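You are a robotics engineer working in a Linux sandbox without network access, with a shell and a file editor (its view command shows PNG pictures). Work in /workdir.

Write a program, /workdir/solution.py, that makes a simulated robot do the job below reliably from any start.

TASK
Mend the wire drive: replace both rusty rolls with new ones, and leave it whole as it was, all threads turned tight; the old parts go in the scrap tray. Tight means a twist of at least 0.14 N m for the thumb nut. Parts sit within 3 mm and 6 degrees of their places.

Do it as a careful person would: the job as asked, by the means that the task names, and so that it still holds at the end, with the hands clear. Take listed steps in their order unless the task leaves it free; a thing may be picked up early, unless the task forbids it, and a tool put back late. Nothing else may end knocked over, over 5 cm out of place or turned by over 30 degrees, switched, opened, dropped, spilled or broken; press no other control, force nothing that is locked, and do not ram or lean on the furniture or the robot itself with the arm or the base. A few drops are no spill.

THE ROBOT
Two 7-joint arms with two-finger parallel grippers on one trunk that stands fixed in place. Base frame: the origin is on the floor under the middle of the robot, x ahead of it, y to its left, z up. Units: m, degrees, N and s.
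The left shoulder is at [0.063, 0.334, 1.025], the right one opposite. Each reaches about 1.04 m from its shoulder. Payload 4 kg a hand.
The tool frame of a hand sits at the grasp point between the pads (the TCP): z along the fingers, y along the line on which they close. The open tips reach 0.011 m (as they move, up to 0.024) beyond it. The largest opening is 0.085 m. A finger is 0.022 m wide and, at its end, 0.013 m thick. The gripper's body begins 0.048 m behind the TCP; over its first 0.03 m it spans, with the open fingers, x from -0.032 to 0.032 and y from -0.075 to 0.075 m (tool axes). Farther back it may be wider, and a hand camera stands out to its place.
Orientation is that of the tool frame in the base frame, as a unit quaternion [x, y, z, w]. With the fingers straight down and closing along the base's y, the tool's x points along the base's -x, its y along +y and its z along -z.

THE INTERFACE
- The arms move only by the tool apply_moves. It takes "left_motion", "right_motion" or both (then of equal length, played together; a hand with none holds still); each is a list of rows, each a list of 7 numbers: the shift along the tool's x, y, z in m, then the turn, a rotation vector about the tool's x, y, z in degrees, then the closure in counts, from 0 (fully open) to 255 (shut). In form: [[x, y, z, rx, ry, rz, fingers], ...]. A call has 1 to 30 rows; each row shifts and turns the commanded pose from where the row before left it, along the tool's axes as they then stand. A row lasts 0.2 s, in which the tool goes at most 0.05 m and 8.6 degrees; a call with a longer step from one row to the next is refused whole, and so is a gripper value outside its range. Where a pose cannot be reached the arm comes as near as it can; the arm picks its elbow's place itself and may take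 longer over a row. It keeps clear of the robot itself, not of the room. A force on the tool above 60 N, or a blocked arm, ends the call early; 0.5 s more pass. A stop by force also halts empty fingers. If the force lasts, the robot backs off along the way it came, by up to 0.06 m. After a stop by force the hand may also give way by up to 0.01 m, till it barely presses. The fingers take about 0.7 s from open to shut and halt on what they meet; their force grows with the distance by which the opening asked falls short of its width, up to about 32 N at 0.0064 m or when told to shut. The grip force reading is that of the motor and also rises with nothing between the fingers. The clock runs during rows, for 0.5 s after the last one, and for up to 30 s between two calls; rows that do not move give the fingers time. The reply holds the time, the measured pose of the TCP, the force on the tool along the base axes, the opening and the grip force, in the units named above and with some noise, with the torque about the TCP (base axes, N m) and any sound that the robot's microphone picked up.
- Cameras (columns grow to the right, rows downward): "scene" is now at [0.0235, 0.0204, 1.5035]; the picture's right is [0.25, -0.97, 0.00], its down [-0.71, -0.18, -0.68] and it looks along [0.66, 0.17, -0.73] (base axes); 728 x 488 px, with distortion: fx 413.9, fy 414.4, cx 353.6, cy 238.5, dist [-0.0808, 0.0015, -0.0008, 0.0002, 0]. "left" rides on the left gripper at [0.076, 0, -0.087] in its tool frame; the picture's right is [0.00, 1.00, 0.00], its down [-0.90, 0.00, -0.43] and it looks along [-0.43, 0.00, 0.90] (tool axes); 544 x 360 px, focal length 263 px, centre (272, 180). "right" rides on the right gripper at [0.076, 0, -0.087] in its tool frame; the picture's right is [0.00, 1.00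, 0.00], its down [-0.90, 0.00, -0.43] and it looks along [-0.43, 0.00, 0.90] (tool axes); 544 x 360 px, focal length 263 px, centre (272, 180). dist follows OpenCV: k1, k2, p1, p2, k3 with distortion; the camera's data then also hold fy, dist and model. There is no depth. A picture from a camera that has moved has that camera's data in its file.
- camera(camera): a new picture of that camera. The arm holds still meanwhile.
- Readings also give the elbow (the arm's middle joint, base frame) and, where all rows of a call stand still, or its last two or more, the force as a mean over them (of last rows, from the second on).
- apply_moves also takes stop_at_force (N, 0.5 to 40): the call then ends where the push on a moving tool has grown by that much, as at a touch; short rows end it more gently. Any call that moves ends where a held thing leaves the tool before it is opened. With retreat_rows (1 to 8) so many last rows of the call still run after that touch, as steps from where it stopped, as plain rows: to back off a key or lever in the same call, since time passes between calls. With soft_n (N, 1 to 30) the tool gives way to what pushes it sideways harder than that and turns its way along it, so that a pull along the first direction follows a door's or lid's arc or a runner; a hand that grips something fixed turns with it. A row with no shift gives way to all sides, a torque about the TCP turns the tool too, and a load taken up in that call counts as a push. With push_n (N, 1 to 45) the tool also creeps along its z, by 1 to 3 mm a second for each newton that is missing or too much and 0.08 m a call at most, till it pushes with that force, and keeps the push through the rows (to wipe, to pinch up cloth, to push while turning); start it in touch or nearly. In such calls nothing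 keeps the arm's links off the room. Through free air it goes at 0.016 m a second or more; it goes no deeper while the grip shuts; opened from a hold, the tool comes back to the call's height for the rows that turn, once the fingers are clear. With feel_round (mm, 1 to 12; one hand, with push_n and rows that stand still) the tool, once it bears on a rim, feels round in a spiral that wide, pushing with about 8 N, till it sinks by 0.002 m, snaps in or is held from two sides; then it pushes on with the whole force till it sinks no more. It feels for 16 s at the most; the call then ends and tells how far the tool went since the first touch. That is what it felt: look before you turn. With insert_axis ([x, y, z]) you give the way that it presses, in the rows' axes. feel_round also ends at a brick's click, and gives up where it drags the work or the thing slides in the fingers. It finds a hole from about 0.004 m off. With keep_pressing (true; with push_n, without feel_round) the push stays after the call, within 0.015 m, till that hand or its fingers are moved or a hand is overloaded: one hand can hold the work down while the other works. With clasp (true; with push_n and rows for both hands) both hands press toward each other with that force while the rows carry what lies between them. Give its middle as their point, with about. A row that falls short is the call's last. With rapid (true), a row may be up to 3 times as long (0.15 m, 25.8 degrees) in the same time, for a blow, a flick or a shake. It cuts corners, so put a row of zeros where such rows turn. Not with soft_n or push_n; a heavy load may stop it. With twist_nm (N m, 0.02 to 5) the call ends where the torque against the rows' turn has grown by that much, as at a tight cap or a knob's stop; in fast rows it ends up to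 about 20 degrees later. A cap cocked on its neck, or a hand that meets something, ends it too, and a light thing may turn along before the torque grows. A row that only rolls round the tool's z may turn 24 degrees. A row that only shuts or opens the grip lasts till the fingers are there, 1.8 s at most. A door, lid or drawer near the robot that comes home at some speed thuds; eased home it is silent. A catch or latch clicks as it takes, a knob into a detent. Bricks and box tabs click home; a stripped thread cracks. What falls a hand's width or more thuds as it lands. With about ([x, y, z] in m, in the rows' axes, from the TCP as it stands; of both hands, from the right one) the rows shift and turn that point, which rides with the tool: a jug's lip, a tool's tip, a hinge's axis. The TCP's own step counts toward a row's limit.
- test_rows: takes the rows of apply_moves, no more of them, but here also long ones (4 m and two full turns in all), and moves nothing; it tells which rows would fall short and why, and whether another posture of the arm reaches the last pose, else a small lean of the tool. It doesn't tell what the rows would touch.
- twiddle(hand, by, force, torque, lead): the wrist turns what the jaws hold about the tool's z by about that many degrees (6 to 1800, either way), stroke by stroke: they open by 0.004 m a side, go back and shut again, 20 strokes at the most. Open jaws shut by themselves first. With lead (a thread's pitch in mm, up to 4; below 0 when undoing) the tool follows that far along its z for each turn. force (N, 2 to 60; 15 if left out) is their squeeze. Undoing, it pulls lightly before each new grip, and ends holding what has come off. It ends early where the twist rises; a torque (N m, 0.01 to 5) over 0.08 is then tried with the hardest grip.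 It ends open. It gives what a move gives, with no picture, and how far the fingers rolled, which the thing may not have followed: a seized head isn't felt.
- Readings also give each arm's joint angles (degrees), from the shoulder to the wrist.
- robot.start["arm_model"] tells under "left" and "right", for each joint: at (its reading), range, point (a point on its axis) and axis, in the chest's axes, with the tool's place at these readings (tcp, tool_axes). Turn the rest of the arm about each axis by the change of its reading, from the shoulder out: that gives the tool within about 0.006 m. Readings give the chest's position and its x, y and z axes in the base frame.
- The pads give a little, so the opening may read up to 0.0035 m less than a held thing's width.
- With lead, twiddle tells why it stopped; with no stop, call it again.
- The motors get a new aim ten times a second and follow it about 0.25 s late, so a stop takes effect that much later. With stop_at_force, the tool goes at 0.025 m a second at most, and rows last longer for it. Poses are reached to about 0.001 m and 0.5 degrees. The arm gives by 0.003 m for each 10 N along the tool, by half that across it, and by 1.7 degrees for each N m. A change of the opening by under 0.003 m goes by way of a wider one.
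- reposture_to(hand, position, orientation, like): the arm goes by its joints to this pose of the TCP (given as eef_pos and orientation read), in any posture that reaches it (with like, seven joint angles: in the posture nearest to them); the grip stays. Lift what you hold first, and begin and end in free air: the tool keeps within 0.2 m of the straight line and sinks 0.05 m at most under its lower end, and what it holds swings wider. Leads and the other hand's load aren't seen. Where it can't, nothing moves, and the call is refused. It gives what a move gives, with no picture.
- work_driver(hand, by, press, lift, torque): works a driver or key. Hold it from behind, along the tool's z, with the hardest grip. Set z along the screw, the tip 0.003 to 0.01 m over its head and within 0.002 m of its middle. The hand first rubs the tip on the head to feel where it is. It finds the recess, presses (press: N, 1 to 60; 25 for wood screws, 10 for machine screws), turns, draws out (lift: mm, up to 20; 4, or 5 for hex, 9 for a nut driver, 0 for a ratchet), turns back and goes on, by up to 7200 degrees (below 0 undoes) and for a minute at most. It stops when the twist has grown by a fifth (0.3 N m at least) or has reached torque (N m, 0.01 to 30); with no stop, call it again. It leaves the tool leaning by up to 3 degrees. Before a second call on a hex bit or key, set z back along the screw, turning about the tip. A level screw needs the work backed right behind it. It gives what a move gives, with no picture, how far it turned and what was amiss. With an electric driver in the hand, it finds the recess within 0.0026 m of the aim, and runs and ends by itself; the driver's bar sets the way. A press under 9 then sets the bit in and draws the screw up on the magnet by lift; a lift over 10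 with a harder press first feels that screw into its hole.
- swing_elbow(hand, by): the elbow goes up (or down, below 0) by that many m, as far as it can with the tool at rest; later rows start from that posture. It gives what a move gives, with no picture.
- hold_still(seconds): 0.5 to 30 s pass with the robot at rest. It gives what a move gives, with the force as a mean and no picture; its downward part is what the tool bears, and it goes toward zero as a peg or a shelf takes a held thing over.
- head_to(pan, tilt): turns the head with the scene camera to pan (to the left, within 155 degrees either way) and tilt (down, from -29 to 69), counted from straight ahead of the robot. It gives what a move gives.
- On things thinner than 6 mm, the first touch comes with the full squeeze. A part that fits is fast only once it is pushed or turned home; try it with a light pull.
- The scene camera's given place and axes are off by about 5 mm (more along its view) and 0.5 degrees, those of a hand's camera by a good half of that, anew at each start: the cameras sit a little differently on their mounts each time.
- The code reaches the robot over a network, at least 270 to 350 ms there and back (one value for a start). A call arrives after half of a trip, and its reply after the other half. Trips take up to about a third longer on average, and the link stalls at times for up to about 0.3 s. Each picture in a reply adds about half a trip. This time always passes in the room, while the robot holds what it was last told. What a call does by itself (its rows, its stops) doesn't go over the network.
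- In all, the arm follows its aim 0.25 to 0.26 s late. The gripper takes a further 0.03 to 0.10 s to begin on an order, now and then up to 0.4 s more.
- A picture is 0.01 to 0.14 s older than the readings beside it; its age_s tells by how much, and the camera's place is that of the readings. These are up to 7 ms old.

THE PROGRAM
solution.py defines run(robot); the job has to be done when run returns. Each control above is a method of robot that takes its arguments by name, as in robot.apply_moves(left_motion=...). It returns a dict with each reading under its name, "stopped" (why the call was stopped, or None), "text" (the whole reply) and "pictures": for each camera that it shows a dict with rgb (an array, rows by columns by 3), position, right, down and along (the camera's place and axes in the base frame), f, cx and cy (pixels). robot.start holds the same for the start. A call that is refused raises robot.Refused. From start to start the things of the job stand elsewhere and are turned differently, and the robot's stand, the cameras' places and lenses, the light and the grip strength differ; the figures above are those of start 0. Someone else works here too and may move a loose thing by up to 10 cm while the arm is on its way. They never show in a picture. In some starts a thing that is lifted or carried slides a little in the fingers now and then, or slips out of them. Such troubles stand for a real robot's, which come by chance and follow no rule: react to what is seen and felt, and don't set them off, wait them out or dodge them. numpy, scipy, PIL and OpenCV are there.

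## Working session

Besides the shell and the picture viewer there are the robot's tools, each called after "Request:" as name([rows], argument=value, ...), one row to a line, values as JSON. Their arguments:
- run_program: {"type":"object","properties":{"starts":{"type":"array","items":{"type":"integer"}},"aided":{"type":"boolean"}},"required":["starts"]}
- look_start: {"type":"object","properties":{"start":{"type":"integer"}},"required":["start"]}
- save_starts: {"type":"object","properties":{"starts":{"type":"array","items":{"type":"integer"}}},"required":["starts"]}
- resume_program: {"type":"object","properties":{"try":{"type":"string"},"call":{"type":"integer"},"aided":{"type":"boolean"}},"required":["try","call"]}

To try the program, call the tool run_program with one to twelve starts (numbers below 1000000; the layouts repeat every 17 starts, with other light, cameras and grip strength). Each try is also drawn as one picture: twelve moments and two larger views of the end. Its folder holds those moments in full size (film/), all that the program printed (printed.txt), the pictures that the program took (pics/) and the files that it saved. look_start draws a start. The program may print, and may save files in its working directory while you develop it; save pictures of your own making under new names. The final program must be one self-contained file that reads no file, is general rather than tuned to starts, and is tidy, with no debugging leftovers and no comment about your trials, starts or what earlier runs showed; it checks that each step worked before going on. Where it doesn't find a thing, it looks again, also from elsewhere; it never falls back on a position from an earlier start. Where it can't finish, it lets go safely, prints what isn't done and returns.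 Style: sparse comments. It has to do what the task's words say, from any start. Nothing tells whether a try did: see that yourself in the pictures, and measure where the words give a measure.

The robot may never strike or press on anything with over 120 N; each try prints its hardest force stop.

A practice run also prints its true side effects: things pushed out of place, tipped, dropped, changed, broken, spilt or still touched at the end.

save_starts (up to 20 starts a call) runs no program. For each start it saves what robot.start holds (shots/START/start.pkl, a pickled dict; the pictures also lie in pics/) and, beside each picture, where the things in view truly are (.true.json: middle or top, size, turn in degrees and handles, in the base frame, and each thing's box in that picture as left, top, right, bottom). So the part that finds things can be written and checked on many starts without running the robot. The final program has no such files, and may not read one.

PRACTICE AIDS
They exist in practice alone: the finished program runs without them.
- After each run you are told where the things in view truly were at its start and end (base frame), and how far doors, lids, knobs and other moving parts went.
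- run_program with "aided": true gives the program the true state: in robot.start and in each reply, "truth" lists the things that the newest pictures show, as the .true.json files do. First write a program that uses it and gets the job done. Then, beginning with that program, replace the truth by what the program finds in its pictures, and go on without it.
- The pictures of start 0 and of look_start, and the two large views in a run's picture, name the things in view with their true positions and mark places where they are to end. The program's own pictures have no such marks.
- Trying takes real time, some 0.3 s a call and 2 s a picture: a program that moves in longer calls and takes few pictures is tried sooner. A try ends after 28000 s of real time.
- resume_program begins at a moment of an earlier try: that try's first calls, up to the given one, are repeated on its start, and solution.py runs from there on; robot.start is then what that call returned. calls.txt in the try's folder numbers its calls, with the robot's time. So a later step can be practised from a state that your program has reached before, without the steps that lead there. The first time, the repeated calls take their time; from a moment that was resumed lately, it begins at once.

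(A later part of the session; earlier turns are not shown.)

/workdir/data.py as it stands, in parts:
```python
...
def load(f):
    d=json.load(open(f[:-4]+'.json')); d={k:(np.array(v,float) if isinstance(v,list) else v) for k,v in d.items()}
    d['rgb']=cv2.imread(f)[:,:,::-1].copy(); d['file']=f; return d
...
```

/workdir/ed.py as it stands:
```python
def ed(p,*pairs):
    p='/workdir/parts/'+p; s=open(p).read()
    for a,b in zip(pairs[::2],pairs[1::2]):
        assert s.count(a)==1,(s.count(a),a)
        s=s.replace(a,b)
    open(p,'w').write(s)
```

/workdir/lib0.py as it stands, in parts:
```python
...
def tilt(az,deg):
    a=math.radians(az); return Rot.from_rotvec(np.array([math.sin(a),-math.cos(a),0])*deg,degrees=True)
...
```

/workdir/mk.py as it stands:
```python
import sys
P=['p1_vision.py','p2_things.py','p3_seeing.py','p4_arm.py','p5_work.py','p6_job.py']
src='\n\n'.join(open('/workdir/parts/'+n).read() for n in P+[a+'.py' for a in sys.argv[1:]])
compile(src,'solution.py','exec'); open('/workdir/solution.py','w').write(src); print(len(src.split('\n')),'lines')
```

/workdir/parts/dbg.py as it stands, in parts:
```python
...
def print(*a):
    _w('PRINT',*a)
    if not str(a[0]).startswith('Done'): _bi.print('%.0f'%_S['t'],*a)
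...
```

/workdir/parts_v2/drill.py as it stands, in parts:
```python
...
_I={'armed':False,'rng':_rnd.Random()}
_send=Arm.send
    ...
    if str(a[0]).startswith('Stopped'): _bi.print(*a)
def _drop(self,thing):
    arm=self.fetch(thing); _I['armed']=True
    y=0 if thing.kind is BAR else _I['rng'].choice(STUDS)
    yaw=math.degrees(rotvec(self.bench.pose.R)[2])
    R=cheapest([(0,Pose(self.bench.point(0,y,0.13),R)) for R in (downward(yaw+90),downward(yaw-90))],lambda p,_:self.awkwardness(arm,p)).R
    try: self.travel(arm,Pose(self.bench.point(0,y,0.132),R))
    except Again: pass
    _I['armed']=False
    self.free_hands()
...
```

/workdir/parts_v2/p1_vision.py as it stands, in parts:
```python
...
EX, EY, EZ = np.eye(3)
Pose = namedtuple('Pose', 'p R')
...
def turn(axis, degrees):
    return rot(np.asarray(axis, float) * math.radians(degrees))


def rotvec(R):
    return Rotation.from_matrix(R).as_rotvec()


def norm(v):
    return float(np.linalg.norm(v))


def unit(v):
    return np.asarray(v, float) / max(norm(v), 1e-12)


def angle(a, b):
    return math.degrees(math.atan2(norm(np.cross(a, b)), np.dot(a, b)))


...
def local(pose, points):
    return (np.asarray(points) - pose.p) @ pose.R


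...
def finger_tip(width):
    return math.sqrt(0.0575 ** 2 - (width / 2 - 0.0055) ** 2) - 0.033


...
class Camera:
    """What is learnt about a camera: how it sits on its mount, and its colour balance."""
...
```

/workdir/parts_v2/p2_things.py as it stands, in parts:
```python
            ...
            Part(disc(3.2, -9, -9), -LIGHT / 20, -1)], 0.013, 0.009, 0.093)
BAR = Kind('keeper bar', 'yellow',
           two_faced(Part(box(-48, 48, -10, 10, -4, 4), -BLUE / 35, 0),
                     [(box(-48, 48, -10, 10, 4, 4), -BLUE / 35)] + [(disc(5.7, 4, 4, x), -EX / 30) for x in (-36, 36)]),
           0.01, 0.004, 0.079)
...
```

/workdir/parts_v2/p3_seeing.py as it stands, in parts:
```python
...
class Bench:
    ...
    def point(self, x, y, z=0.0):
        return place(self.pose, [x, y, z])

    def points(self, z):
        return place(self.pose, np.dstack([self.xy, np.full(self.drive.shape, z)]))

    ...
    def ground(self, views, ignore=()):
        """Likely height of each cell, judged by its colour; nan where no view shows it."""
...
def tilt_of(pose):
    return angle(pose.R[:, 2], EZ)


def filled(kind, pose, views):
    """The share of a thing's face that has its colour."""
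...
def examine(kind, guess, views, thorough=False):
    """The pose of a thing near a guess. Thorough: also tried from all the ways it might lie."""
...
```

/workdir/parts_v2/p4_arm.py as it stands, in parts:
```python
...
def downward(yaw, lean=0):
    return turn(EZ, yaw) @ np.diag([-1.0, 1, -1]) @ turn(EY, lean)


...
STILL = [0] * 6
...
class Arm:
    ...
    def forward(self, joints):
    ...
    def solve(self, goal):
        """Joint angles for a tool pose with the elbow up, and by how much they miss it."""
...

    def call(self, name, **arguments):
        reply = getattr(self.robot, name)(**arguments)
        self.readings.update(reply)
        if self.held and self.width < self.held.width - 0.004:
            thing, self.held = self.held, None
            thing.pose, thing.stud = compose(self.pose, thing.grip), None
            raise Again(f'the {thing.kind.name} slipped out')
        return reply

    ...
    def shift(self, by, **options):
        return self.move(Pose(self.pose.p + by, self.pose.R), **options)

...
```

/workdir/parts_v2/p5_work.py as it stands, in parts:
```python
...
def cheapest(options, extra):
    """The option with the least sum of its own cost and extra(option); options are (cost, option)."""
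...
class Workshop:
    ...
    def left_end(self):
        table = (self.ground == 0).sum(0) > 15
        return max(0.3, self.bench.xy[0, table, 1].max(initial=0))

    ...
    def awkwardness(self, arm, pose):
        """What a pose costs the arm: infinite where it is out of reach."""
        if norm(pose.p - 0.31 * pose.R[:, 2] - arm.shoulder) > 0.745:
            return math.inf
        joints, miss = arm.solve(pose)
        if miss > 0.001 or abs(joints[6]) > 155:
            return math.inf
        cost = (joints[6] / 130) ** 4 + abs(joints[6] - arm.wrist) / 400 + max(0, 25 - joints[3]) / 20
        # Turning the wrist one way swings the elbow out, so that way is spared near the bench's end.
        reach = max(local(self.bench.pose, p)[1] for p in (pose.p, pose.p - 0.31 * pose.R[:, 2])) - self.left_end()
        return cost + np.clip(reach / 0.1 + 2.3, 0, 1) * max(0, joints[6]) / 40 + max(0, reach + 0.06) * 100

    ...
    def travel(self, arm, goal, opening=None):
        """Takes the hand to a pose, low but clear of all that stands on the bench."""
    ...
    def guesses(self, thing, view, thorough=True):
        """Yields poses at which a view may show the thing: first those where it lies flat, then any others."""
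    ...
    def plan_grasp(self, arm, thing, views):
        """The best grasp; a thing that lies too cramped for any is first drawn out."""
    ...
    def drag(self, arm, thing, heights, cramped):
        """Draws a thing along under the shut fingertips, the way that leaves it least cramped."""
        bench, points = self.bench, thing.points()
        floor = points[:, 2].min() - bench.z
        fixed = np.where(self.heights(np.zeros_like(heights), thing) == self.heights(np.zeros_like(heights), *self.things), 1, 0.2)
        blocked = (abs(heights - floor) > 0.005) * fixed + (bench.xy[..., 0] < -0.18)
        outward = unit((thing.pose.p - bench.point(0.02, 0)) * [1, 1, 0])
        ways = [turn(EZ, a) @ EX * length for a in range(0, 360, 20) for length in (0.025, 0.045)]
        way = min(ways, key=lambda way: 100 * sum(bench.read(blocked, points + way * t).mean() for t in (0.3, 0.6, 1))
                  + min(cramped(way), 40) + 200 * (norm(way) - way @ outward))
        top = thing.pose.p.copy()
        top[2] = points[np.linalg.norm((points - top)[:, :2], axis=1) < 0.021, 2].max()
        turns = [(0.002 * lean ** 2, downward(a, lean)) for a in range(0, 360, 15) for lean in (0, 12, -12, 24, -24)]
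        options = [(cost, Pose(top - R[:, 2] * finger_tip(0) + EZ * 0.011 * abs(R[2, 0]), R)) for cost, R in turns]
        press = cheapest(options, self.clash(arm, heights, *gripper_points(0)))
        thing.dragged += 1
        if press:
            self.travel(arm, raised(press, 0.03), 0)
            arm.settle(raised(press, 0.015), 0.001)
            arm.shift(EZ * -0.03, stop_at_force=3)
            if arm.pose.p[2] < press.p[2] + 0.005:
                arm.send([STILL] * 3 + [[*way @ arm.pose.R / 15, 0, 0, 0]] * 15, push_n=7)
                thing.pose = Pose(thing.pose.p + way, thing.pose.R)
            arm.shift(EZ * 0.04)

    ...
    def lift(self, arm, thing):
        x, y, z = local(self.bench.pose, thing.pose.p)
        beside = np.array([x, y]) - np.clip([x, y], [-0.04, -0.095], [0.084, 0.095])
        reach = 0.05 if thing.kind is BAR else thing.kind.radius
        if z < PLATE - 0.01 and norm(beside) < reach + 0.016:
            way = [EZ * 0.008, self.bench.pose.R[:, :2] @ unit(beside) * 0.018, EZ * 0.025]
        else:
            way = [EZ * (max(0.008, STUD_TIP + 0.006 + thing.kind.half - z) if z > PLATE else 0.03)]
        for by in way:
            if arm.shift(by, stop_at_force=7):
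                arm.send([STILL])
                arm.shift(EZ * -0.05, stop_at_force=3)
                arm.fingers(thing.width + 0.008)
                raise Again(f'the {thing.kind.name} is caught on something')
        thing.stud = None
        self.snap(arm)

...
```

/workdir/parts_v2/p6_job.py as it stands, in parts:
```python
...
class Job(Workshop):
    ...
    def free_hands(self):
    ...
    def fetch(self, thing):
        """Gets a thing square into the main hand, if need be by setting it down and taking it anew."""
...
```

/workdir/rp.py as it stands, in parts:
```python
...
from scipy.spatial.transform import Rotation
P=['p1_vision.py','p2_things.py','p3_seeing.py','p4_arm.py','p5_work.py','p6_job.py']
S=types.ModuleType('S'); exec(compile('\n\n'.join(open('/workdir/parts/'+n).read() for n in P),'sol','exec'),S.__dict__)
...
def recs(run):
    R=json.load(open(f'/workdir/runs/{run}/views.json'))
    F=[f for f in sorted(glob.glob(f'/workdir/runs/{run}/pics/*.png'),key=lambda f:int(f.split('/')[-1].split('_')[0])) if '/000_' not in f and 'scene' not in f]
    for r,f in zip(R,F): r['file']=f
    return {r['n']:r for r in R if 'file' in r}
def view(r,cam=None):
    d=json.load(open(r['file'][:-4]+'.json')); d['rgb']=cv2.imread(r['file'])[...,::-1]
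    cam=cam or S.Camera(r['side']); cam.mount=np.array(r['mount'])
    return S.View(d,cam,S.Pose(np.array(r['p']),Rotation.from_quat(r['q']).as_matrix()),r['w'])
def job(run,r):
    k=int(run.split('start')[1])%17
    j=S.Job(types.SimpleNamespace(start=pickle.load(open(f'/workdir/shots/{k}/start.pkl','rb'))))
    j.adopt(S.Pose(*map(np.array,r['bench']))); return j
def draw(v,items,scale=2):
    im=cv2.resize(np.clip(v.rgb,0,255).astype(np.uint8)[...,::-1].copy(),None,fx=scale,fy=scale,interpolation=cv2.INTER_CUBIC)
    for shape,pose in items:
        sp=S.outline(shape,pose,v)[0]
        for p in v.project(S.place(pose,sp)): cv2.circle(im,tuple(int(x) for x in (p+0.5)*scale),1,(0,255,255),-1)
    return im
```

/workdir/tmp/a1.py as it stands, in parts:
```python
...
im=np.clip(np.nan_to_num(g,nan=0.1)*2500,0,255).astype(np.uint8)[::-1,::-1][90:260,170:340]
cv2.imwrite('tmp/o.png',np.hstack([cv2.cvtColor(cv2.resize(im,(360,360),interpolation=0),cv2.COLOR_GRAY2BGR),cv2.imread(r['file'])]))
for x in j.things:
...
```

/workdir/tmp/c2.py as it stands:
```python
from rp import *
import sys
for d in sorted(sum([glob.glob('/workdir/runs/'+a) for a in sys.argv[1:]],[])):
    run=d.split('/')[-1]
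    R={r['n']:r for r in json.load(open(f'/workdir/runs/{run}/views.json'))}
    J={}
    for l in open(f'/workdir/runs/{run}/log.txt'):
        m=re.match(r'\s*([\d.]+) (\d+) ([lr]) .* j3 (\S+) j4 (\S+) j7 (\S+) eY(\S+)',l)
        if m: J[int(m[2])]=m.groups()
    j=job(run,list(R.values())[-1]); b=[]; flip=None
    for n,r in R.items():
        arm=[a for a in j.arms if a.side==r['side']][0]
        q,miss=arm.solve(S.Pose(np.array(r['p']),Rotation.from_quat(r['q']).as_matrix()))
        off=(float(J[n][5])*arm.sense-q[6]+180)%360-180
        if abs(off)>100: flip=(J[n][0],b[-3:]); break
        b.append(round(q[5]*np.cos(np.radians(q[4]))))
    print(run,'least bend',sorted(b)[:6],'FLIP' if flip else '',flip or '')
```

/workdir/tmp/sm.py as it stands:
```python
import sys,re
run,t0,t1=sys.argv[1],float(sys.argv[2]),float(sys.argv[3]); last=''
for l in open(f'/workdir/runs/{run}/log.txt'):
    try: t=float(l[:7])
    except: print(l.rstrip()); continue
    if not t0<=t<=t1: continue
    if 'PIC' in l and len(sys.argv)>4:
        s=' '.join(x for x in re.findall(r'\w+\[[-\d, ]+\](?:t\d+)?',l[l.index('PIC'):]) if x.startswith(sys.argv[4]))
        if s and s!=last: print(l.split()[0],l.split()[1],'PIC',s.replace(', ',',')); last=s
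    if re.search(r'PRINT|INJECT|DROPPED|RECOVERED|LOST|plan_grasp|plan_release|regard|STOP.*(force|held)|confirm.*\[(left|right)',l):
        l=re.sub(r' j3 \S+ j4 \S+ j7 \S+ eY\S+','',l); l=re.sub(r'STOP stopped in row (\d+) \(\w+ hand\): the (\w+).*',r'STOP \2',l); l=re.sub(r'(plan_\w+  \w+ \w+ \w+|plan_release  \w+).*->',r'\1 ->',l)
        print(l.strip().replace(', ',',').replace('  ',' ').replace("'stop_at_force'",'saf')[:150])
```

```bash
cd /workdir; python3 - <<'E'
from ed import ed
ed('p5_work.py',"""        if norm(pose.p - 0.31 * pose.R[:, 2] - arm.shoulder) > 0.745:
            return math.inf
        joints, miss = arm.solve(pose)
        if miss > 0.001 or abs(joints[6]) > 155:
            return math.inf
        cost = (joints[6] / 130) ** 4 + abs(joints[6] - arm.wrist) / 400 + max(0, 25 - joints[3]) / 20
        # Turning the wrist one way swings the elbow out, so that way is spared near the bench's end.
        reach = max(local(self.bench.pose, p)[1] for p in (pose.p, pose.p - 0.31 * pose.R[:, 2])) - self.left_end()
""","""        wrist = pose.p - 0.31 * pose.R[:, 2]
        if norm(wrist - arm.shoulder) > 0.745:
            return math.inf
        joints, miss = arm.solve(pose)
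        # With the tool in line with the forearm the wrist could flip over.
        bend = angle(pose.R[:, 2], wrist - arm.shoulder) - joints[3] / 2
        if miss > 0.001 or abs(joints[6]) > 155 or bend < 10:
            return math.inf
        cost = (joints[6] / 130) ** 4 + abs(joints[6] - arm.wrist) / 400
        cost += max(0, 25 - joints[3]) / 20 + max(0, 20 - bend) / 10
        # Turning the wrist one way swings the elbow out, so that way is spared near the bench's end.
        reach = max(local(self.bench.pose, p)[1] for p in (pose.p, wrist)) - self.left_end()
""",
"""        options = [(cost, Pose(top - R[:, 2] * finger_tip(0) + EZ * 0.011 * abs(R[2, 0]), R)) for cost, R in turns]
""","""        spots = [(80 * by, top + unit(bench.beside(top)) * by) for by in (0, 0.006, 0.01, 0.014)]
        options = [(cost + extra, Pose(spot - R[:, 2] * finger_tip(0) + EZ * 0.011 * abs(R[2, 0]), R))
                   for cost, R in turns for extra, spot in spots]
""",
"""        x, y, z = local(self.bench.pose, thing.pose.p)
        beside = np.array([x, y]) - np.clip([x, y], [-0.04, -0.095], [0.084, 0.095])
""","""        z, beside = thing.pose.p[2] - self.bench.z, self.bench.beside(thing.pose.p)
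""",
"self.bench.pose.R[:, :2] @ unit(beside) * 0.018","unit(beside) * 0.018")
ed('p3_seeing.py',"""    def points(self, z):
""","""    def beside(self, point):
        \"\"\"The level step from the drive's plate to a point.\"\"\"
        xy = local(self.pose, point)[:2]
        return self.pose.R[:, :2] @ (xy - np.clip(xy, [-0.04, -0.095], [0.084, 0.095]))

    def points(self, z):
""")
E
cat > tmp/c3.py <<'E'
from rp import *
import sys
for run in ('019_start302','014_start129','019_start300','020_start212'):
    R=json.load(open(f'/workdir/runs/{run}/views.json')); j=job(run,R[-1]); out=[]
    for r in R:
        arm=[a for a in j.arms if a.side==r['side']][0]
        pose=S.Pose(np.array(r['p']),Rotation.from_quat(r['q']).as_matrix())
        q,miss=arm.solve(pose); t,piv,ax=arm.forward(q)
        w=pose.p-0.31*pose.R[:,2]
        exact=S.angle(pose.R[:,2],piv[5]-piv[1])-S.angle(ax[4],piv[5]-piv[1]) if S.angle(ax[4],piv[5]-piv[1])<90 else S.angle(pose.R[:,2],piv[5]-piv[1])-180+S.angle(ax[4],piv[5]-piv[1])
        out.append((round(S.angle(pose.R[:,2],w-arm.shoulder)-q[3]/2),round(exact),round(q[5]*np.cos(np.radians(q[4])))))
    print(run,sorted(out)[:12], 'wrist offset',S.norm(piv[5]-pose.p))
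# the two bars against the drive
for run,n in (('020_start221',(266,268)),('020_start222',(562,564))):
    R=recs(run); j=job(run,R[n[0]]); cam=S.Camera('left'); vs=[view(R[k],cam) for k in n]
    t=[t for t in R[n[1]]['truth'] if t['name']=='keeper bar'][0]; print(t)
    f=S.examine(S.BAR,S.Pose(np.array(t['centre']),S.turn(S.EZ,90)),vs,True); j.bar.pose=f.pose; j.bar.stud=None
    for nut in j.nuts: nut.pose=None
    j.ground[:]=0; arm=j.arms[0]
    j.travel=lambda arm,goal,o=None: (print('press',S.local(j.bench.pose,goal.p)*1000-[0,0,30],goal.R[:,2],goal.R[:,0]),1/0)
    try: print(j.plan_grasp(arm,j.bar,vs))
    except Exception as e: print(repr(e))
    cv2.imwrite(f'tmp/w{run[-3:]}.png',draw(vs[1],[(S.BAR.shape,f.pose)],1))
cv2.imwrite('tmp/o.png',np.hstack([cv2.imread('tmp/w221.png'),cv2.imread('tmp/w222.png')]))
E
python3 tmp/c3.py
```

```text
019_start302 [(3, -15, -20), (29, 13, 13), (30, 12, 12), (34, 21, 20), (35, 22, 21), (36, 19, 19), (37, 19, 15), (38, 17, 17), (38, 24, 24), (40, 22, 22), (40, 23, 23), (40, 25, 25)] wrist offset 0.30949504130521666
014_start129 [(20, 6, 6), (30, 15, 15), (31, 17, 17), (35, 15, 15), (36, 21, 21), (38, 22, 22), (39, 26, 26), (42, 28, 28), (42, 33, 33), (43, 30, 30), (43, 32, 31), (46, 32, 32)] wrist offset 0.30949920437875433
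019_start300 [(38, 31, 30), (38, 31, 31), (38, 31, 31), (41, 34, 34), (43, 33, 33), (44, 34, 34), (44, 35, 35), (49, 42, 42), (50, 41, 41), (53, 47, 47), (54, 47, 47), (56, 48, 48)] wrist offset 0.30959933201810236
020_start212 [(-3, -18, -20), (3, -11, -12), (6, -7, -8), (12, 0, -1), (20, 5, 5), (21, 8, 7), (21, 8, 8), (21, 9, 8), (22, 8, 8), (22, 9, 8), (22, 10, 10), (22, 10, 10)] wrist offset 0.3094987465913554
{'name': 'keeper bar', 'centre': [0.654, 0.203, 0.744], 'size': [0.096, 0.02, 0.008], 'yaw': -90.0, 'tilt': 180, 'foot_top_z': [0.74, 0.748]}
press [-69.002  32.716  34.965] [ 0.208 -0.    -0.978] [ 0.978 -0.     0.208]
ZeroDivisionError('division by zero')
{'name': 'keeper bar', 'centre': [0.654, 0.181, 0.76], 'size': [0.096, 0.02, 0.008], 'yaw': -86.0, 'tilt': 83, 'foot_top_z': [0.74, 0.781]}
press [-65.829 -34.423  60.645] [ 0.104 -0.18  -0.978] [ 0.489 -0.847  0.208]
ZeroDivisionError('division by zero')
```

View /workdir/tmp/o.png

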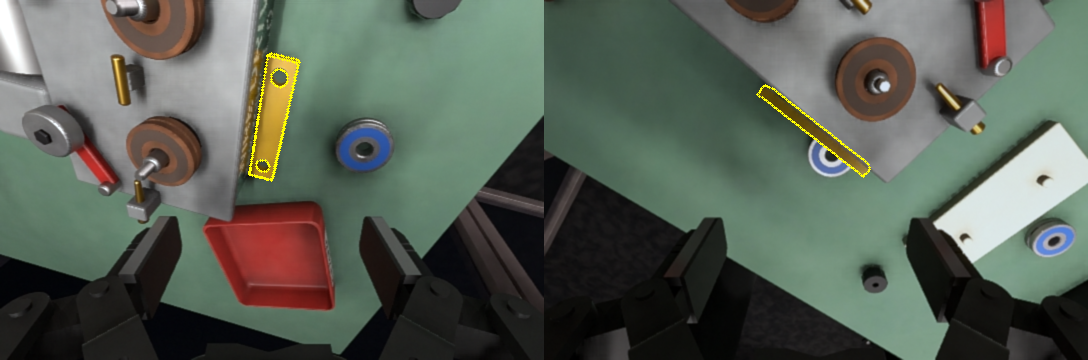

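```bash
cd /workdir; python3 - <<'E'
from ed import ed
ed('p5_work.py',"""        # With the tool in line with the forearm the wrist could flip over.
        bend = angle(pose.R[:, 2], wrist - arm.shoulder) - joints[3] / 2
        if miss > 0.001 or abs(joints[6]) > 155 or bend < 10:
""","""        bend = arm.bend(joints)
        if miss > 0.001 or abs(joints[6]) > 155 or bend < 10:
""")
ed('p4_arm.py',"""    def call(self, name, **arguments):
""","""    def bend(self, joints):
        \"\"\"How far the wrist stays from straight, where it could flip over, wherever the elbow swings.\"\"\"
        tool, pivots, axes = self.forward(joints)
        line = pivots[5] - pivots[1]
        return angle(tool.R[:, 2], line) - angle(axes[4] * (axes[4] @ line), line)

    def call(self, name, **arguments):
""")
E
sed -e 's/^def _drop(self,thing):/def _drop0(self,thing):/' parts/drill.py > parts/drillw.py; cat >> parts/drillw.py <<'E'
def _drop(self,thing):
    arm=self.fetch(thing); rng=_I['rng']
    yaw=math.degrees(rotvec(self.bench.pose.R)[2]); a=rng.uniform(-15,15)
    p=self.bench.point(rng.uniform(-0.062,-0.048) if thing.kind is BAR else -0.042-thing.kind.radius,rng.uniform(-0.06,0.06),0.1)
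    R=cheapest([(0,Pose(p,R)) for R in (downward(yaw+a),downward(yaw+180+a))],lambda p,_:self.awkwardness(arm,p)).R
    try:
        self.travel(arm,Pose(p,R)); arm.shift(EZ*-0.015,stop_at_force=3); _I['armed']=False
        op=int(255*(1-(arm.held.width+0.006)/0.0852)); _w('INJECT',thing.kind.name,_b(arm.pose.p))
        arm.readings.update(arm.robot.apply_moves(**{arm.side+'_motion':[[0]*6+[op]]*2})); _send(arm,[STILL])
    except Again: pass
    self.free_hands()
E
python3 mk.py dbg drillw; sed -i 's/out.append((round(S.angle(pose.R\[:,2\],w-arm.shoulder)-q\[3\]\/2)/out.append((round(arm.bend(q))/' tmp/c3.py; python3 tmp/c3.py | head -4
```

```text
1819 lines
019_start302 [(-15, -15, -20), (12, 12, 12), (13, 13, 13), (17, 17, 17), (19, 19, 15), (19, 19, 19), (21, 21, 20), (22, 22, 21), (22, 22, 22), (23, 23, 23), (24, 24, 24), (25, 25, 25)] wrist offset 0.30949504130521666
014_start129 [(6, 6, 6), (15, 15, 15), (15, 15, 15), (17, 17, 17), (21, 21, 21), (22, 22, 22), (26, 26, 26), (28, 28, 28), (30, 30, 30), (31, 31, 32), (32, 32, 31), (32, 32, 32)] wrist offset 0.30949920437875433
019_start300 [(31, 31, 30), (31, 31, 31), (31, 31, 31), (33, 33, 33), (34, 34, 34), (34, 34, 34), (35, 35, 35), (41, 41, 41), (42, 42, 42), (47, 47, 47), (47, 47, 47), (48, 48, 48)] wrist offset 0.30959933201810236
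020_start212 [(-18, -18, -20), (-11, -11, -12), (-7, -7, -8), (0, 0, -1), (5, 5, 5), (8, 8, 7), (8, 8, 8), (8, 8, 8), (9, 9, 8), (9, 9, 8), (10, 10, 10), (10, 10, 10)] wrist offset 0.3094987465913554
```

Request:
run_program(starts=[212,216,217,219,221,222,223,224], aided=true)

```text
start 212: the program ran to its end; ended at 1573 s after 719 calls; force stops 0; side effects: none; picture: runs/021_start212/film.png
truly, at the start (base frame, m): new roll middle [0.673, -0.133, 0.758], turned -174.0 degrees; new roll middle [0.603, 0.06, 0.746], turned 39.0 degrees; keeper bar middle [0.704, 0.12, 0.819], turned -90.0 degrees; thumb nut middle [0.704, 0.156, 0.833], turned -90.0 degrees; thumb nut middle [0.704, 0.084, 0.833], turned -90.0 degrees; rusty roll middle [0.704, 0.156, 0.809], turned -90.0 degrees; rusty roll middle [0.704, 0.084, 0.809], turned -90.0 degrees; scrap top [0.619, 0.268, 0.744], turned -105.0 degrees; roll board middle [0.658, -0.11, 0.75], turned -89.0 degrees; scrap tray middle [0.619, 0.268, 0.755], turned -105.0 degrees
truly, at the end (base frame, m): new roll middle [0.673, -0.133, 0.758], turned -174.0 degrees; new roll middle [0.534, 0.074, 0.746], turned -2.0 degrees; keeper bar middle [0.649, -0.023, 0.744], turned 30.0 degrees; thumb nut middle [0.583, 0.156, 0.749], turned 60.0 degrees; thumb nut middle [0.585, -0.028, 0.749], turned 30.0 degrees; rusty roll middle [0.704, 0.156, 0.809], turned -90.0 degrees; rusty roll middle [0.704, 0.084, 0.809], turned -90.0 degrees; scrap top [0.619, 0.268, 0.744], turned -105.0 degrees; scrap tray middle [0.619, 0.268, 0.755], turned -105.0 degrees; roll board middle [0.658, -0.11, 0.75], turned -89.0 degrees
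new 428 ok58; thu 528 ok59; thu 632 ok174; kee 854 ok517; kee 1462 ok92
end 1572 s

start 216: the program ran to its end; ended at 1556 s after 727 calls; force stops 0; side effects: none; picture: runs/021_start216/film.png
truly, at the start (base frame, m): new roll middle [0.594, -0.041, 0.752], turned 44.0 degrees; new roll middle [0.572, 0.144, 0.746], turned 107.0 degrees; keeper bar middle [0.704, 0.12, 0.819], turned -90.0 degrees; thumb nut middle [0.704, 0.156, 0.833], turned -90.0 degrees; thumb nut middle [0.704, 0.084, 0.833], turned -90.0 degrees; rusty roll middle [0.704, 0.156, 0.809], turned -90.0 degrees; rusty roll middle [0.704, 0.084, 0.809], turned -90.0 degrees; scrap top [0.747, 0.351, 0.744], turned -69.0 degrees; roll board middle [0.613, -0.111, 0.75], turned -119.0 degrees; scrap tray middle [0.747, 0.351, 0.755], turned -69.0 degrees
truly, at the end (base frame, m): 
new 431 ok21; thu 900 ok60; kee 1012 ok31; kee 1102 ok23; kee 1173 ok23; thu 1241 ok66; thu 1351 ok69; kee 1473 ok65
end 1555 s

start 217: the program ran to its end; ended at 1632 s after 725 calls; force stops 0; side effects: none; picture: runs/021_start217/film.png
truly, at the start (base frame, m): new roll middle [0.404, -0.402, 0.746], turned 23.0 degrees; new roll middle [0.391, -0.671, 0.756], turned 16.0 degrees; keeper bar middle [0.512, -0.484, 0.819], turned -135.0 degrees; thumb nut middle [0.537, -0.458, 0.833], turned -135.0 degrees; thumb nut middle [0.486, -0.509, 0.833], turned -135.0 degrees; rusty roll middle [0.537, -0.458, 0.809], turned -135.0 degrees; rusty roll middle [0.486, -0.509, 0.809], turned -135.0 degrees; scrap top [0.591, -0.263, 0.744], turned -137.0 degrees; roll board middle [0.387, -0.618, 0.75], turned -128.0 degrees
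truly, at the end (base frame, m): new roll middle [0.411, -0.389, 0.746], turned 91.0 degrees; new roll middle [0.391, -0.671, 0.756], turned 16.0 degrees; keeper bar middle [0.207, -0.576, 0.744], turned 0.0 degrees; thumb nut middle [0.359, -0.467, 0.749], turned 168.0 degrees; thumb nut middle [0.289, -0.53, 0.749], turned 1.0 degrees; rusty roll middle [0.537, -0.458, 0.809], turned -135.0 degrees; rusty roll middle [0.487, -0.509, 0.809], turned -135.0 degrees; scrap top [0.591, -0.263, 0.744], turned -137.0 degrees; roll board middle [0.387, -0.618, 0.75], turned -128.0 degrees; scrap tray middle [0.591, -0.263, 0.755], turned -137.0 degrees
new 391 ok30; kee 466 ok67; thu 615 ok67; kee 732 ok27; kee 810 ok80; kee 939 ok126; kee 1117 ok496
end 1632 s

start 219: the program ran to its end; ended at 1550 s after 694 calls; force stops 0; side effects: none; picture: runs/021_start219/film.png
truly, at the start (base frame, m): new roll middle [0.619, 0.134, 0.746], turned 164.0 degrees; new roll middle [0.728, -0.17, 0.746], turned -57.0 degrees; keeper bar middle [0.704, 0.12, 0.819], turned -90.0 degrees; thumb nut middle [0.704, 0.156, 0.833], turned -90.0 degrees; thumb nut middle [0.704, 0.084, 0.833], turned -90.0 degrees; rusty roll middle [0.704, 0.156, 0.809], turned -90.0 degrees; rusty roll middle [0.704, 0.084, 0.809], turned -90.0 degrees; scrap top [0.753, 0.353, 0.744], turned -115.0 degrees; roll board middle [0.701, -0.095, 0.75], turned -90.0 degrees; scrap tray middle [0.753, 0.353, 0.755], turned -115.0 degrees
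truly, at the end (base frame, m): new roll middle [0.56, 0.084, 0.746], turned -173.0 degrees; new roll middle [0.728, -0.17, 0.746], turned -57.0 degrees; keeper bar middle [0.583, -0.001, 0.744], turned 165.0 degrees; thumb nut middle [0.585, 0.265, 0.749], turned 27.0 degrees; thumb nut middle [0.585, 0.351, 0.749], turned 137.0 degrees; rusty roll middle [0.704, 0.156, 0.809], turned -90.0 degrees; rusty roll middle [0.704, 0.084, 0.809], turned -90.0 degrees; scrap top [0.753, 0.353, 0.744], turned -115.0 degrees; roll board middle [0.701, -0.095, 0.75], turned -90.0 degrees; long mitred tube middle [0.651, -0.65, 0.75], turned -180.0 degrees; scrap tray middle [0.753, 0.353, 0.755], turned -115.0 degrees; short mitred tube middle [0.651, -0.71, 0.75], turned -180.0 degrees; cross tube middle [0.651, -0.77, 0.75], turned 0.0 degrees; short mitred tube middle [0.651, -0.83, 0.75], turned 0.0 degrees
thu 434 ok58; thu 537 ok24; new 607 ok56; new 708 ok28; kee 791 ok30; kee 874 ok421; thu 1343 ok66; kee 1462 ok68
end 1550 s

start 221: the program ran to its end; ended at 1611 s after 723 calls; force stops 0; side effects: none; picture: runs/021_start221/film.png
truly, at the start (base frame, m): new roll middle [0.636, 0.033, 0.746], turned -52.0 degrees; new roll middle [0.619, 0.189, 0.746], turned -20.0 degrees; keeper bar middle [0.704, 0.17, 0.819], turned -90.0 degrees; thumb nut middle [0.704, 0.206, 0.833], turned -90.0 degrees; thumb nut middle [0.704, 0.134, 0.833], turned -90.0 degrees; rusty roll middle [0.704, 0.206, 0.809], turned -90.0 degrees; rusty roll middle [0.704, 0.134, 0.809], turned -90.0 degrees; scrap top [0.622, 0.343, 0.744], turned -66.0 degrees; scrap tray middle [0.622, 0.343, 0.755], turned -66.0 degrees
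truly, at the end (base frame, m): 
kee 424 ok112; new 585 ok60; thu 692 ok60; kee 842 ok347; kee 1270 ok114; kee 1480 ok110
end 1610 s

start 222: the program ran to its end; ended at 1579 s after 734 calls; force stops 0; side effects: none; picture: runs/021_start222/film.png
truly, at the start (base frame, m): new roll middle [0.719, -0.066, 0.746], turned -51.0 degrees; new roll middle [0.646, 0.157, 0.746], turned 108.0 degrees; keeper bar middle [0.704, 0.22, 0.819], turned -90.0 degrees; thumb nut middle [0.704, 0.256, 0.833], turned -90.0 degrees; thumb nut middle [0.704, 0.184, 0.833], turned -90.0 degrees; rusty roll middle [0.704, 0.256, 0.809], turned -90.0 degrees; rusty roll middle [0.704, 0.184, 0.809], turned -90.0 degrees; scrap top [0.655, 0.433, 0.744], turned -89.0 degrees; scrap tray middle [0.655, 0.433, 0.755], turned -89.0 degrees; roll board middle [0.701, 0.005, 0.75], turned -90.0 degrees
truly, at the end (base frame, m): new roll middle [0.559, 0.344, 0.746], turned 32.0 degrees; new roll middle [0.647, 0.153, 0.746], turned 105.0 degrees; keeper bar middle [0.566, -0.015, 0.744], turned -75.0 degrees; thumb nut middle [0.583, 0.255, 0.749], turned -46.0 degrees; thumb nut middle [0.556, 0.172, 0.749], turned 60.0 degrees; rusty roll middle [0.704, 0.256, 0.809], turned -90.0 degrees; rusty roll middle [0.704, 0.184, 0.809], turned -90.0 degrees; scrap top [0.655, 0.433, 0.744], turned -89.0 degrees; scrap tray middle [0.655, 0.433, 0.755], turned -89.0 degrees; roll board middle [0.701, 0.005, 0.75], turned -90.0 degrees; long mitred tube middle [0.651, -0.55, 0.75], turned -180.0 degrees
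new 452 ok51; kee 552 ok104; kee 706 ok69; kee 826 ok202; kee 1079 ok31; new 1155 ok68; kee 1270 ok65; thu 1384 ok176
end 1578 s

start 223: the program ran to its end; ended at 1579 s after 755 calls; force stops 0; side effects: none; picture: runs/021_start223/film.png
truly, at the start (base frame, m): new roll middle [0.538, -0.125, 0.746], turned 42.0 degrees; new roll middle [0.602, 0.095, 0.746], turned -124.0 degrees; keeper bar middle [0.704, 0.12, 0.819], turned -90.0 degrees; thumb nut middle [0.704, 0.156, 0.833], turned -90.0 degrees; thumb nut middle [0.704, 0.084, 0.833], turned -90.0 degrees; rusty roll middle [0.704, 0.156, 0.809], turned -90.0 degrees; rusty roll middle [0.704, 0.084, 0.809], turned -90.0 degrees; scrap top [0.605, 0.293, 0.744], turned -111.0 degrees; scrap tray middle [0.605, 0.293, 0.755], turned -111.0 degrees; roll board middle [0.701, -0.095, 0.75], turned -90.0 degrees
truly, at the end (base frame, m): 
thu 421 ok59; kee 527 ok96; thu 671 ok115; kee 836 ok71; thu 956 ok20; thu 1023 ok60; kee 1137 ok70; kee 1258 ok145; kee 1462 ok96
end 1578 s

start 224: the program ran to its end; ended at 1594 s after 599 calls; force stops 0; side effects: none; picture: runs/021_start224/film.png
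truly, at the start (base frame, m): new roll middle [0.689, -0.046, 0.758], turned -39.0 degrees; new roll middle [0.634, 0.194, 0.746], turned -13.0 degrees; keeper bar middle [0.704, 0.17, 0.819], turned -90.0 degrees; thumb nut middle [0.704, 0.206, 0.833], turned -90.0 degrees; thumb nut middle [0.704, 0.134, 0.833], turned -90.0 degrees; rusty roll middle [0.704, 0.206, 0.809], turned -90.0 degrees; rusty roll middle [0.704, 0.134, 0.809], turned -90.0 degrees; scrap top [0.714, 0.432, 0.744], turned -52.0 degrees
truly, at the end (base frame, m): new roll middle [0.643, 0.192, 0.758], turned 14.0 degrees; new roll middle [0.634, 0.195, 0.746], turned -11.0 degrees; keeper bar middle [0.584, -0.048, 0.744], turned -165.0 degrees; thumb nut middle [0.583, 0.269, 0.749], turned 60.0 degrees; thumb nut middle [0.581, 0.116, 0.749], turned 48.0 degrees; rusty roll middle [0.704, 0.206, 0.809], turned -90.0 degrees; rusty roll middle [0.704, 0.134, 0.809], turned -90.0 degrees; scrap top [0.714, 0.432, 0.744], turned -52.0 degrees; long mitred tube middle [0.651, -0.6, 0.75], turned -180.0 degrees; roll board middle [0.752, -0.002, 0.75], turned -73.0 degrees; scrap tray middle [0.714, 0.432, 0.755], turned -52.0 degrees; short mitred tube middle [0.651, -0.66, 0.75], turned -180.0 degrees; cross tube middle [0.651, -0.72, 0.75], turned 0.0 degrees; locating pin middle [0.821, -0.585, 0.77], turned -90.0 degrees
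new 457 LOST(a new roll is nowhere to be seen); kee 725 ok63; kee 838 ok118; kee 1008 ok568
end 1594 s
```

```bash
cd /workdir; python3 tmp/c2.py '021*'; g(){ echo "== $1"; python3 tmp/sm.py $1 $2 $3 $4 | grep -v "regard\|STOP" | sed 's/ -> \[\(left\|right\).*//; s/PRINT Trying again: //; s/keeper bar//; s/ False//; s/ True/ T/; s/> confirm */cf/; s/> plan_grasp \(left\|right\) *-> /PG/; s/> plan_release \(left\|right\) -> /PR/; s/\.[0-9]//g; s/ [0-9]* PIC//' | tr '\n' '|' | cut -c1-2300; echo; }; g 021_start212 850 1375 kee; g 021_start217 1110 1615 kee; g 021_start219 870 1300 kee;  g 021_start224 1000 1580 kee; g 021_start216 450 900 kee
```

```text
021_start212 least bend [14, 15, 24, 25, 26, 27]  
021_start216 least bend [20, 21, 22, 23, 24, 25]  
021_start217 least bend [14, 14, 16, 17, 17, 18]  
021_start219 least bend [23, 24, 25, 27, 28, 28]  
021_start221 least bend [18, 20, 22, 23, 23, 24]  
021_start222 least bend [23, 23, 23, 23, 24, 26]  
021_start223 least bend [17, 19, 21, 24, 24, 25]  
021_start224 least bend [16, 19, 20, 21, 24, 28]  
== 021_start212
853 DROPPED |857 kee[-82,-48,2]t180|866  cf<[-83,-47,2] tilt3> v406|881 there was no room to take the .|888 kee[-101,-66,2]t180|896  cf<[-101,-65,5] tilt1> v417|896  PG<[-101,-65,27] tilt180>|915 kee[-120,-65,34]t180|915  PR<[-53,-143,29] tilt180>|919 the  slipped out.|926 kee[-76,-71,8]t90|974  cf<[-56,-37,-3] tilt70> v444|974  PG<[-86,-105,40] tilt180>|994 kee[-94,-71,42]t90|994  PR<[-151,-261,61] tilt142>|1000 kee[-172,-239,78]t121|1008 kee[-204,-244,2]|1022  cf<[-203,-243,4] tilt6> v474|1032  cf<[-203,-243,5] tilt3> v478|1048 there was no room to take the .|1055 kee[-182,-245,8]t90|1106  cf<[-182,-259,17] tilt81> v495|1106  PG<[-182,-245,33] tilt180>|1121 kee[-183,-244,38]t90|1121  PR<[-141,-316,40] tilt146>|1127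 kee[-149,-329,70]t122|1135 kee[-149,-334,8]t90|1148  cf<[-148,-331,17] tilt43> v521|1161  cf<[-150,-340,18] tilt27> v525|1161  PG<[-149,-333,31] tilt179>|1178 kee[-150,-334,38]t90|1178  PR<[-162,-219,37] tilt146>|1186 kee[-175,-225,68]t123|1194 kee[-181,-227,8]t90|1211  cf<[-186,-228,18] tilt27> v547|1223  cf<[-180,-226,11] tilt89> v552|1223  PG<[-180,-227,33] tilt180>|1237 kee[-181,-227,38]t90|1237  PR<[-135,-296,34] tilt147>|1242 kee[-141,-310,60]t123|1250 kee[-137,-306,2]t180|1261  cf<[-136,-305,7] tilt6> v571|1275  cf<[-137,-305,5] tilt4> v575|1275  PG<[-171,-296,24] tilt180>|1290 kee[-137,-306,32]t180|1290  PR<[-158,-190,38] tilt170>|1295 kee[-173,-217,62]t170|1303 kee[-175,-216,2]t180|1315  cf<[-174,-215,6] tilt3> v594|1315  PG<[-156,-184,25] tilt180>|1331 kee[-175,-216,32]t180|1331  PR<[-173,-294,26] tilt180>|1336 kee[-141,-311,52]t179|1344 kee[-141,-313,2]t180|1356  cf<[-140,-312,7] tilt6> v614|1356  PG<[-140,-312,25] tilt180>|1371 kee[-141,-312,32]t180|1371 RECOVERED|1371  PR<[-170,-209,40] tilt160>|

== 021_start217
1110 INJECT  [-60,-15,84]|1116 DROPPED |1120 kee[-95,-23,10]t90|1128  cf<[-98,-34,2] tilt62> v528|1128  PG<[-76,-15,38] tilt180>|1134 the  does not show where it was.|1170  cf<[-65,-14,6] tilt87> v539|1170  PG<[-75,-18,33] tilt180>|1189 kee[-113,-24,42]t90|1189  PR<[-115,99,52] tilt142>|1196 kee[-122,81,74]t121|1203 kee[-128,73,10]t90|1216  cf<[-127,71,17] tilt65> v564|1235 there was no room to take the .|1252  cf<[-127,72,11] tilt90> v575|1252  PG<[-127,72,33] tilt180>|1264 kee[-128,73,40]t89|1264  PR<[-107,-293,40] tilt146>|1271 kee[-121,-286,74]t122|1278 kee[-121,-280,10]t90|1365  cf<[-147,-302,-1] tilt87> v610|1380  cf<[-122,-279,10] tilt88> v616|1380  PG<[-122,-279,31] tilt180>|1398 kee[-120,-279,40]t89|1398  PR<[-49,-304,37] tilt146>|1402 kee[-62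,-302,68]t122|1409 kee[-67,-296,10]t90|1422  cf<[-69,-298,0] tilt46> v638|1441 there was no room to take the .|1448 kee[-85,-313,10]t90|1464  cf<[-110,-340,14] tilt83> v650|1464  PG<[-100,-336,36] tilt179>|1471 the  does not show where it was.|1485  cf<[-99,-334,14] tilt84> v659|1503 there was no room to take the .|1510 kee[-128,-302,10]t90|1523  cf<[-135,-297,9] tilt13> v670|1523  PG<[-127,-301,32] tilt180>|1536 kee[-128,-303,38]t90|1536  PR<[-40,-305,39] tilt146>|1541 kee[-55,-298,70]t122|1548 kee[-59,-298,10]t90|1562  cf<[-55,-298,22] tilt61> v690|1584 there was no room to take the .|1591 kee[-67,-300,4]t180|1598  cf<[-66,-301,6] tilt2> v704|1598  PG<[-67,-300,25] tilt180>|1612 kee[-68,-299,32]t180|1612 RECOVERED|1612  PR<[-149,-279,26] tilt180>|

== 021_start219
874 DROPPED |878 kee[-65,-4,42]t90|885  cf<[-54,-0,54] tilt63> v417|885  PG<[-70,-4,63] tilt160>|906 kee[-82,-1,76]t89|906  PR<[-123,-133,48] tilt147>|910 kee[-118,-122,81]t123|917 kee[-116,-111,10]t90|995  cf<[-78,-160,7] tilt44> v451|995  PG<[-110,-116,32] tilt180>|1001 the  does not show where it was.|1189  cf<[-137,-98,7] tilt78> v504|1189  PG<[-115,-111,32] tilt180>|1203 kee[-117,-113,42]t91|1203  PR<[-137,-183,38] tilt146>|1206 kee[-132,-172,66]t123|1214 kee[-132,-167,10]t90|1229  cf<[-131,-167,12] tilt83> v525|1229  PG<[-131,-167,33] tilt180>|1245 kee[-130,-166,41]t90|1245  PR<[-107,-103,32] tilt147>|1249 kee[-106,-116,60]t56|1256 kee[-108,-111,4]|1268  cf<[-107,-111,5] tilt4> v547|1280  cf<[-107,-111,5] tilt3> v551|1280  PG<[-107,-111,25] tilt180>|1295 kee[-107,-110,34]|1295 RECOVERED|1295  PR<[-135,-188,25] tilt180>|1299 kee[-136,-189,51]|

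== 021_start224
1001 INJECT  [-54,-40,99]|1007 DROPPED |1012 kee[-57,-40,48]t90|1383  cf<[-52,-63,54] tilt6> v516 T|1383  PG<[-53,-35,84] tilt160>|1392 the  does not show where it was.|1501  cf<[-56,-55,70] tilt85> v542|1501  PG<[-52,-36,83] tilt160>|1518 kee[-55,-38,77]t90|1518  PR<[-135,-155,73] tilt147>|1523 kee[-121,-143,96]t123|1530 kee[-144,-139,4]t180|1544  cf<[-143,-138,4] tilt0> v572|1557  cf<[-143,-139,6] tilt4> v576|1557  PG<[-143,-138,25] tilt180>|1575 kee[-143,-139,34]t180|1575 RECOVERED|1575  PR<[-120,-220,27] tilt180>|1578 kee[-122,-220,52]t180|

== 021_start216
451 RECOVERED|451  PR<[-120,24,24] tilt180>|454 kee[-140,204,4]|747  cfthumb nut <[-138,-146,16] tilt93> v269 T|747  > plan_grasp left thumb nut -> <[-146,-154,37] tilt150>|758 the fingers met something beside the thumb nut.|770  cfthumb nut <[-139,-146,15] tilt87> v292|788 there was no room to take the thumb nut.|800  cfthumb nut <[-170,-118,11] tilt32> v305|800  > plan_grasp left thumb nut -> <[-170,-118,29] tilt180>|815  PR<[-137,-67,26] tilt140>|837  cfthumb nut <[-137,-72,12] tilt43> v326|837  > plan_grasp left thumb nut -> <[-138,-75,29] tilt170>|851  PR<[-89,-65,27] tilt160>|872  cfthumb nut <[-85,-66,18] tilt5> v346|872  > plan_grasp left thumb nut -> <[-86,-65,28] tilt180>|893 INJECT thumb nut [-54,-53,83]|
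```

```bash
cd /workdir; cat > tmp/c4.py <<'E'
from rp import *
import sys,multiprocessing as mp
cases=[]
for d in sorted(glob.glob('/workdir/runs/021*')):
    run=d.split('/')[-1]; R=recs(run)
    for l in open(d+'/log.txt'):
        m=re.search(r'> confirm\s+keeper bar <\[(.*?)\] tilt(\d+)> v(\d+) (\w+) -> (.*)',l)
        if not m: continue
        n0=int(m[3]); ns=[n for n in R if n>=n0]
        t=float(l[:7]); cases.append((run,t,n0,[int(x) for x in re.findall(r'v(\d+)',m[5])]))
def go(c):
    run,t,n0,ns=c; R=recs(run)
    if not ns: return None
    tr=[x for n in ns for x in R[n]['truth'] if x['name']=='keeper bar']
    if not tr or not 50<tr[0]['tilt']<130: return None
    tr=tr[0]; j=job(run,R[ns[0]]); cam=S.Camera(R[ns[0]]['side']); vs=[view(R[k],cam) for k in ns]
    for th in j.things: th.pose=None
    j.bar.stud=None
    c0=np.array(tr['centre']); T=S.Pose(c0,S.turn(S.EZ,tr['yaw'])@S.turn(S.EX,tr['tilt']))
    ft=S.examine(S.BAR,T,vs); gs=list(j.guesses(j.bar,vs[0])); o=''
    for g in gs[:2]:
        f=S.examine(S.BAR,g,vs)
        if f.score<0.68 or S.tilt_of(f.pose)>7: f=max((S.examine(S.BAR,h,vs,thorough=True) for h in (g,f.pose)),key=lambda f:f.score)
        o+=' | g err %.0f t%.0f -> err %.1f t%.0f s%.2f'%(S.norm(g.p-c0)*1e3,S.tilt_of(g),S.norm(f.pose.p-c0)*1e3,S.tilt_of(f.pose),f.score)
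    return '%s %.0f %s from truth: err %.1f t%.0f s%.2f fill %.2f'%(run[-3:],t,ns,S.norm(ft.pose.p-c0)*1e3,S.tilt_of(ft.pose),ft.score,S.filled(S.BAR,ft.pose,vs))+o
with mp.Pool(4) as p:
    for r in p.imap(go,cases):
        if r: print(r)
E
nproc; time python3 tmp/c4.py
```

```text
2
212 974 [450, 452] from truth: err 8.1 t85 s0.85 fill 1.00 | g err 22 t31 -> err 8.1 t85 s0.85 | g err 1 t86 -> err 7.9 t84 s0.85
212 1107 [501, 503] from truth: err 1.3 t90 s0.62 fill 1.00 | g err 7 t4 -> err 1.3 t90 s0.62 | g err 2 t88 -> err 1.3 t90 s0.62
212 1148 [521, 523] from truth: err 1.4 t89 s0.55 fill 0.88 | g err 2 t87 -> err 14.9 t68 s0.55 | g err 55 t41 -> err 52.5 t85 s0.21
212 1162 [525, 527] from truth: err 1.0 t89 s0.55 fill 1.00 | g err 12 t27 -> err 1.0 t89 s0.55 | g err 41 t21 -> err 35.2 t89 s0.34
212 1212 [547, 550] from truth: err 1.4 t89 s0.60 fill 1.00 | g err 12 t27 -> err 1.4 t89 s0.60 | g err 49 t21 -> err 44.3 t89 s0.31
212 1223 [552, 554] from truth: err 1.5 t88 s0.64 fill 1.00 | g err 5 t67 -> err 1.5 t88 s0.65 | g err 4 t89 -> err 1.5 t88 s0.65
217 977 [456, 458] from truth: err 2.1 t79 s0.95 fill 1.00 | g err 14 t68 -> err 2.1 t79 s0.95 | g err 2 t79 -> err 2.1 t79 s0.95
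217 1129 [528, 530] from truth: err 1.2 t89 s0.47 fill 0.75 | g err 14 t62 -> err 12.3 t69 s0.56 | g err 20 t63 -> err 5.8 t63 s0.41
217 1171 [541, 543] from truth: err 1.2 t89 s0.59 fill 1.00 | g err 13 t29 -> err 1.1 t89 s0.59 | g err 37 t70 -> err 49.3 t88 s0.32
217 1217 [564, 566] from truth: err 0.4 t90 s0.50 fill 0.75 | g err 56 t40 -> err 53.1 t88 s0.21 | g err 1 t85 -> err 16.1 t64 s0.54
217 1253 [575, 577] from truth: err 1.6 t90 s0.92 fill 1.00 | g err 2 t90 -> err 1.6 t90 s0.92
217 1365 [612, 614] from truth: err 1.7 t87 s0.56 fill 1.00 | g err 7 t87 -> err 1.2 t81 s0.74 | g err 2 t87 -> err 1.2 t81 s0.74
217 1380 [616, 618] from truth: err 1.5 t88 s0.68 fill 1.00 | g err 2 t81 -> err 1.7 t81 s0.75 | g err 2 t88 -> err 1.5 t88 s0.69
217 1423 [638, 640] from truth: err 1.1 t89 s0.77 fill 1.00 | g err 10 t46 -> err 3.4 t83 s0.79 | g err 13 t83 -> err 3.3 t83 s0.79
217 1464 [650, 654] from truth: err 2.1 t88 s0.94 fill 1.00 | g err 37 t83 -> err 28.2 t88 s0.65 | g err 1 t88 -> err 2.1 t88 s0.94
217 1486 [659, 661] from truth: err 1.5 t84 s0.77 fill 1.00 | g err 13 t1 -> err 2.0 t81 s0.86 | g err 1 t84 -> err 2.0 t81 s0.86
217 1524 [670, 674] from truth: err 0.6 t89 s0.67 fill 1.00 | g err 9 t13 -> err 0.6 t89 s0.67 | g err 1 t89 -> err 0.6 t89 s0.67
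217 1562 [690, 692] from truth: err 1.3 t88 s0.50 fill 1.00 | g err 2 t88 -> err 17.4 t70 s0.53
219 886 [417, 419] from truth: err 5.8 t88 s0.19 fill 0.88 | g err 17 t63 -> err 1.0 t88 s0.70 | g err 43 t34 -> err 1.0 t88 s0.70
219 995 [457, 459] from truth: err 0.6 t89 s0.74 fill 1.00 | g err 9 t46 -> err 0.6 t89 s0.74 | g err 3 t90 -> err 0.6 t89 s0.74
219 1190 [506, 508] from truth: err 0.8 t89 s0.97 fill 1.00 | g err 7 t1 -> err 0.8 t89 s0.97 | g err 1 t89 -> err 0.8 t89 s0.97
219 1230 [525, 529] from truth: err 1.0 t88 s0.62 fill 1.00 | g err 26 t38 -> err 24.6 t83 s0.40 | g err 3 t83 -> err 1.0 t88 s0.62
221 859 [390, 394] from truth: err 0.8 t88 s0.64 fill 0.88 | g err 52 t17 -> err 59.6 t88 s0.30 | g err 8 t42 -> err 0.8 t88 s0.64
221 1080 [460, 462] from truth: err 1.1 t89 s0.68 fill 1.00 | g err 9 t9 -> err 1.1 t89 s0.68 | g err 1 t89 -> err 1.1 t89 s0.67
221 1124 [483, 485] from truth: err 0.6 t88 s0.62 fill 1.00 | g err 3 t26 -> err 0.6 t88 s0.62 | g err 47 t22 -> err 40.4 t84 s0.32
221 1284 [563, 565] from truth: err 1.4 t89 s0.74 fill 1.00
222 571 [243, 247] from truth: err 5.3 t82 s0.19 fill 0.88 | g err 18 t58 -> err 2.3 t64 s0.58 | g err 33 t28 -> err 2.3 t64 s0.59
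222 588 [252, 254] from truth: err 9.8 t82 s0.20 fill 0.88 | g err 37 t32 -> err 1.3 t87 s0.68 | g err 2 t85 -> err 1.3 t87 s0.68
222 961 [414, 416] from truth: err 2.8 t90 s0.33 fill 1.00 | g err 4 t90 -> err 0.9 t87 s0.75 | g err 23 t89 -> err 1.1 t89 s0.63
223 539 [226, 228] from truth: err 9.4 t83 s0.17 fill 0.62 | g err 52 t28 -> err 0.7 t90 s0.64 | g err 4 t82 -> err 4.7 t83 s0.57
223 1341 [629, 631] from truth: err 4.0 t89 s0.30 fill 1.00 | g err 21 t89 -> err 0.8 t89 s0.63 | g err 3 t89 -> err 0.8 t89 s0.63
224 1383 [522, 524] from truth: err 8.6 t81 s0.04 fill 0.12
224 1501 [552, 554] from truth: err 4.9 t83 s0.03 fill 0.00
real	2m35.895s
user	4m49.994s
sys	0m9.224s
```

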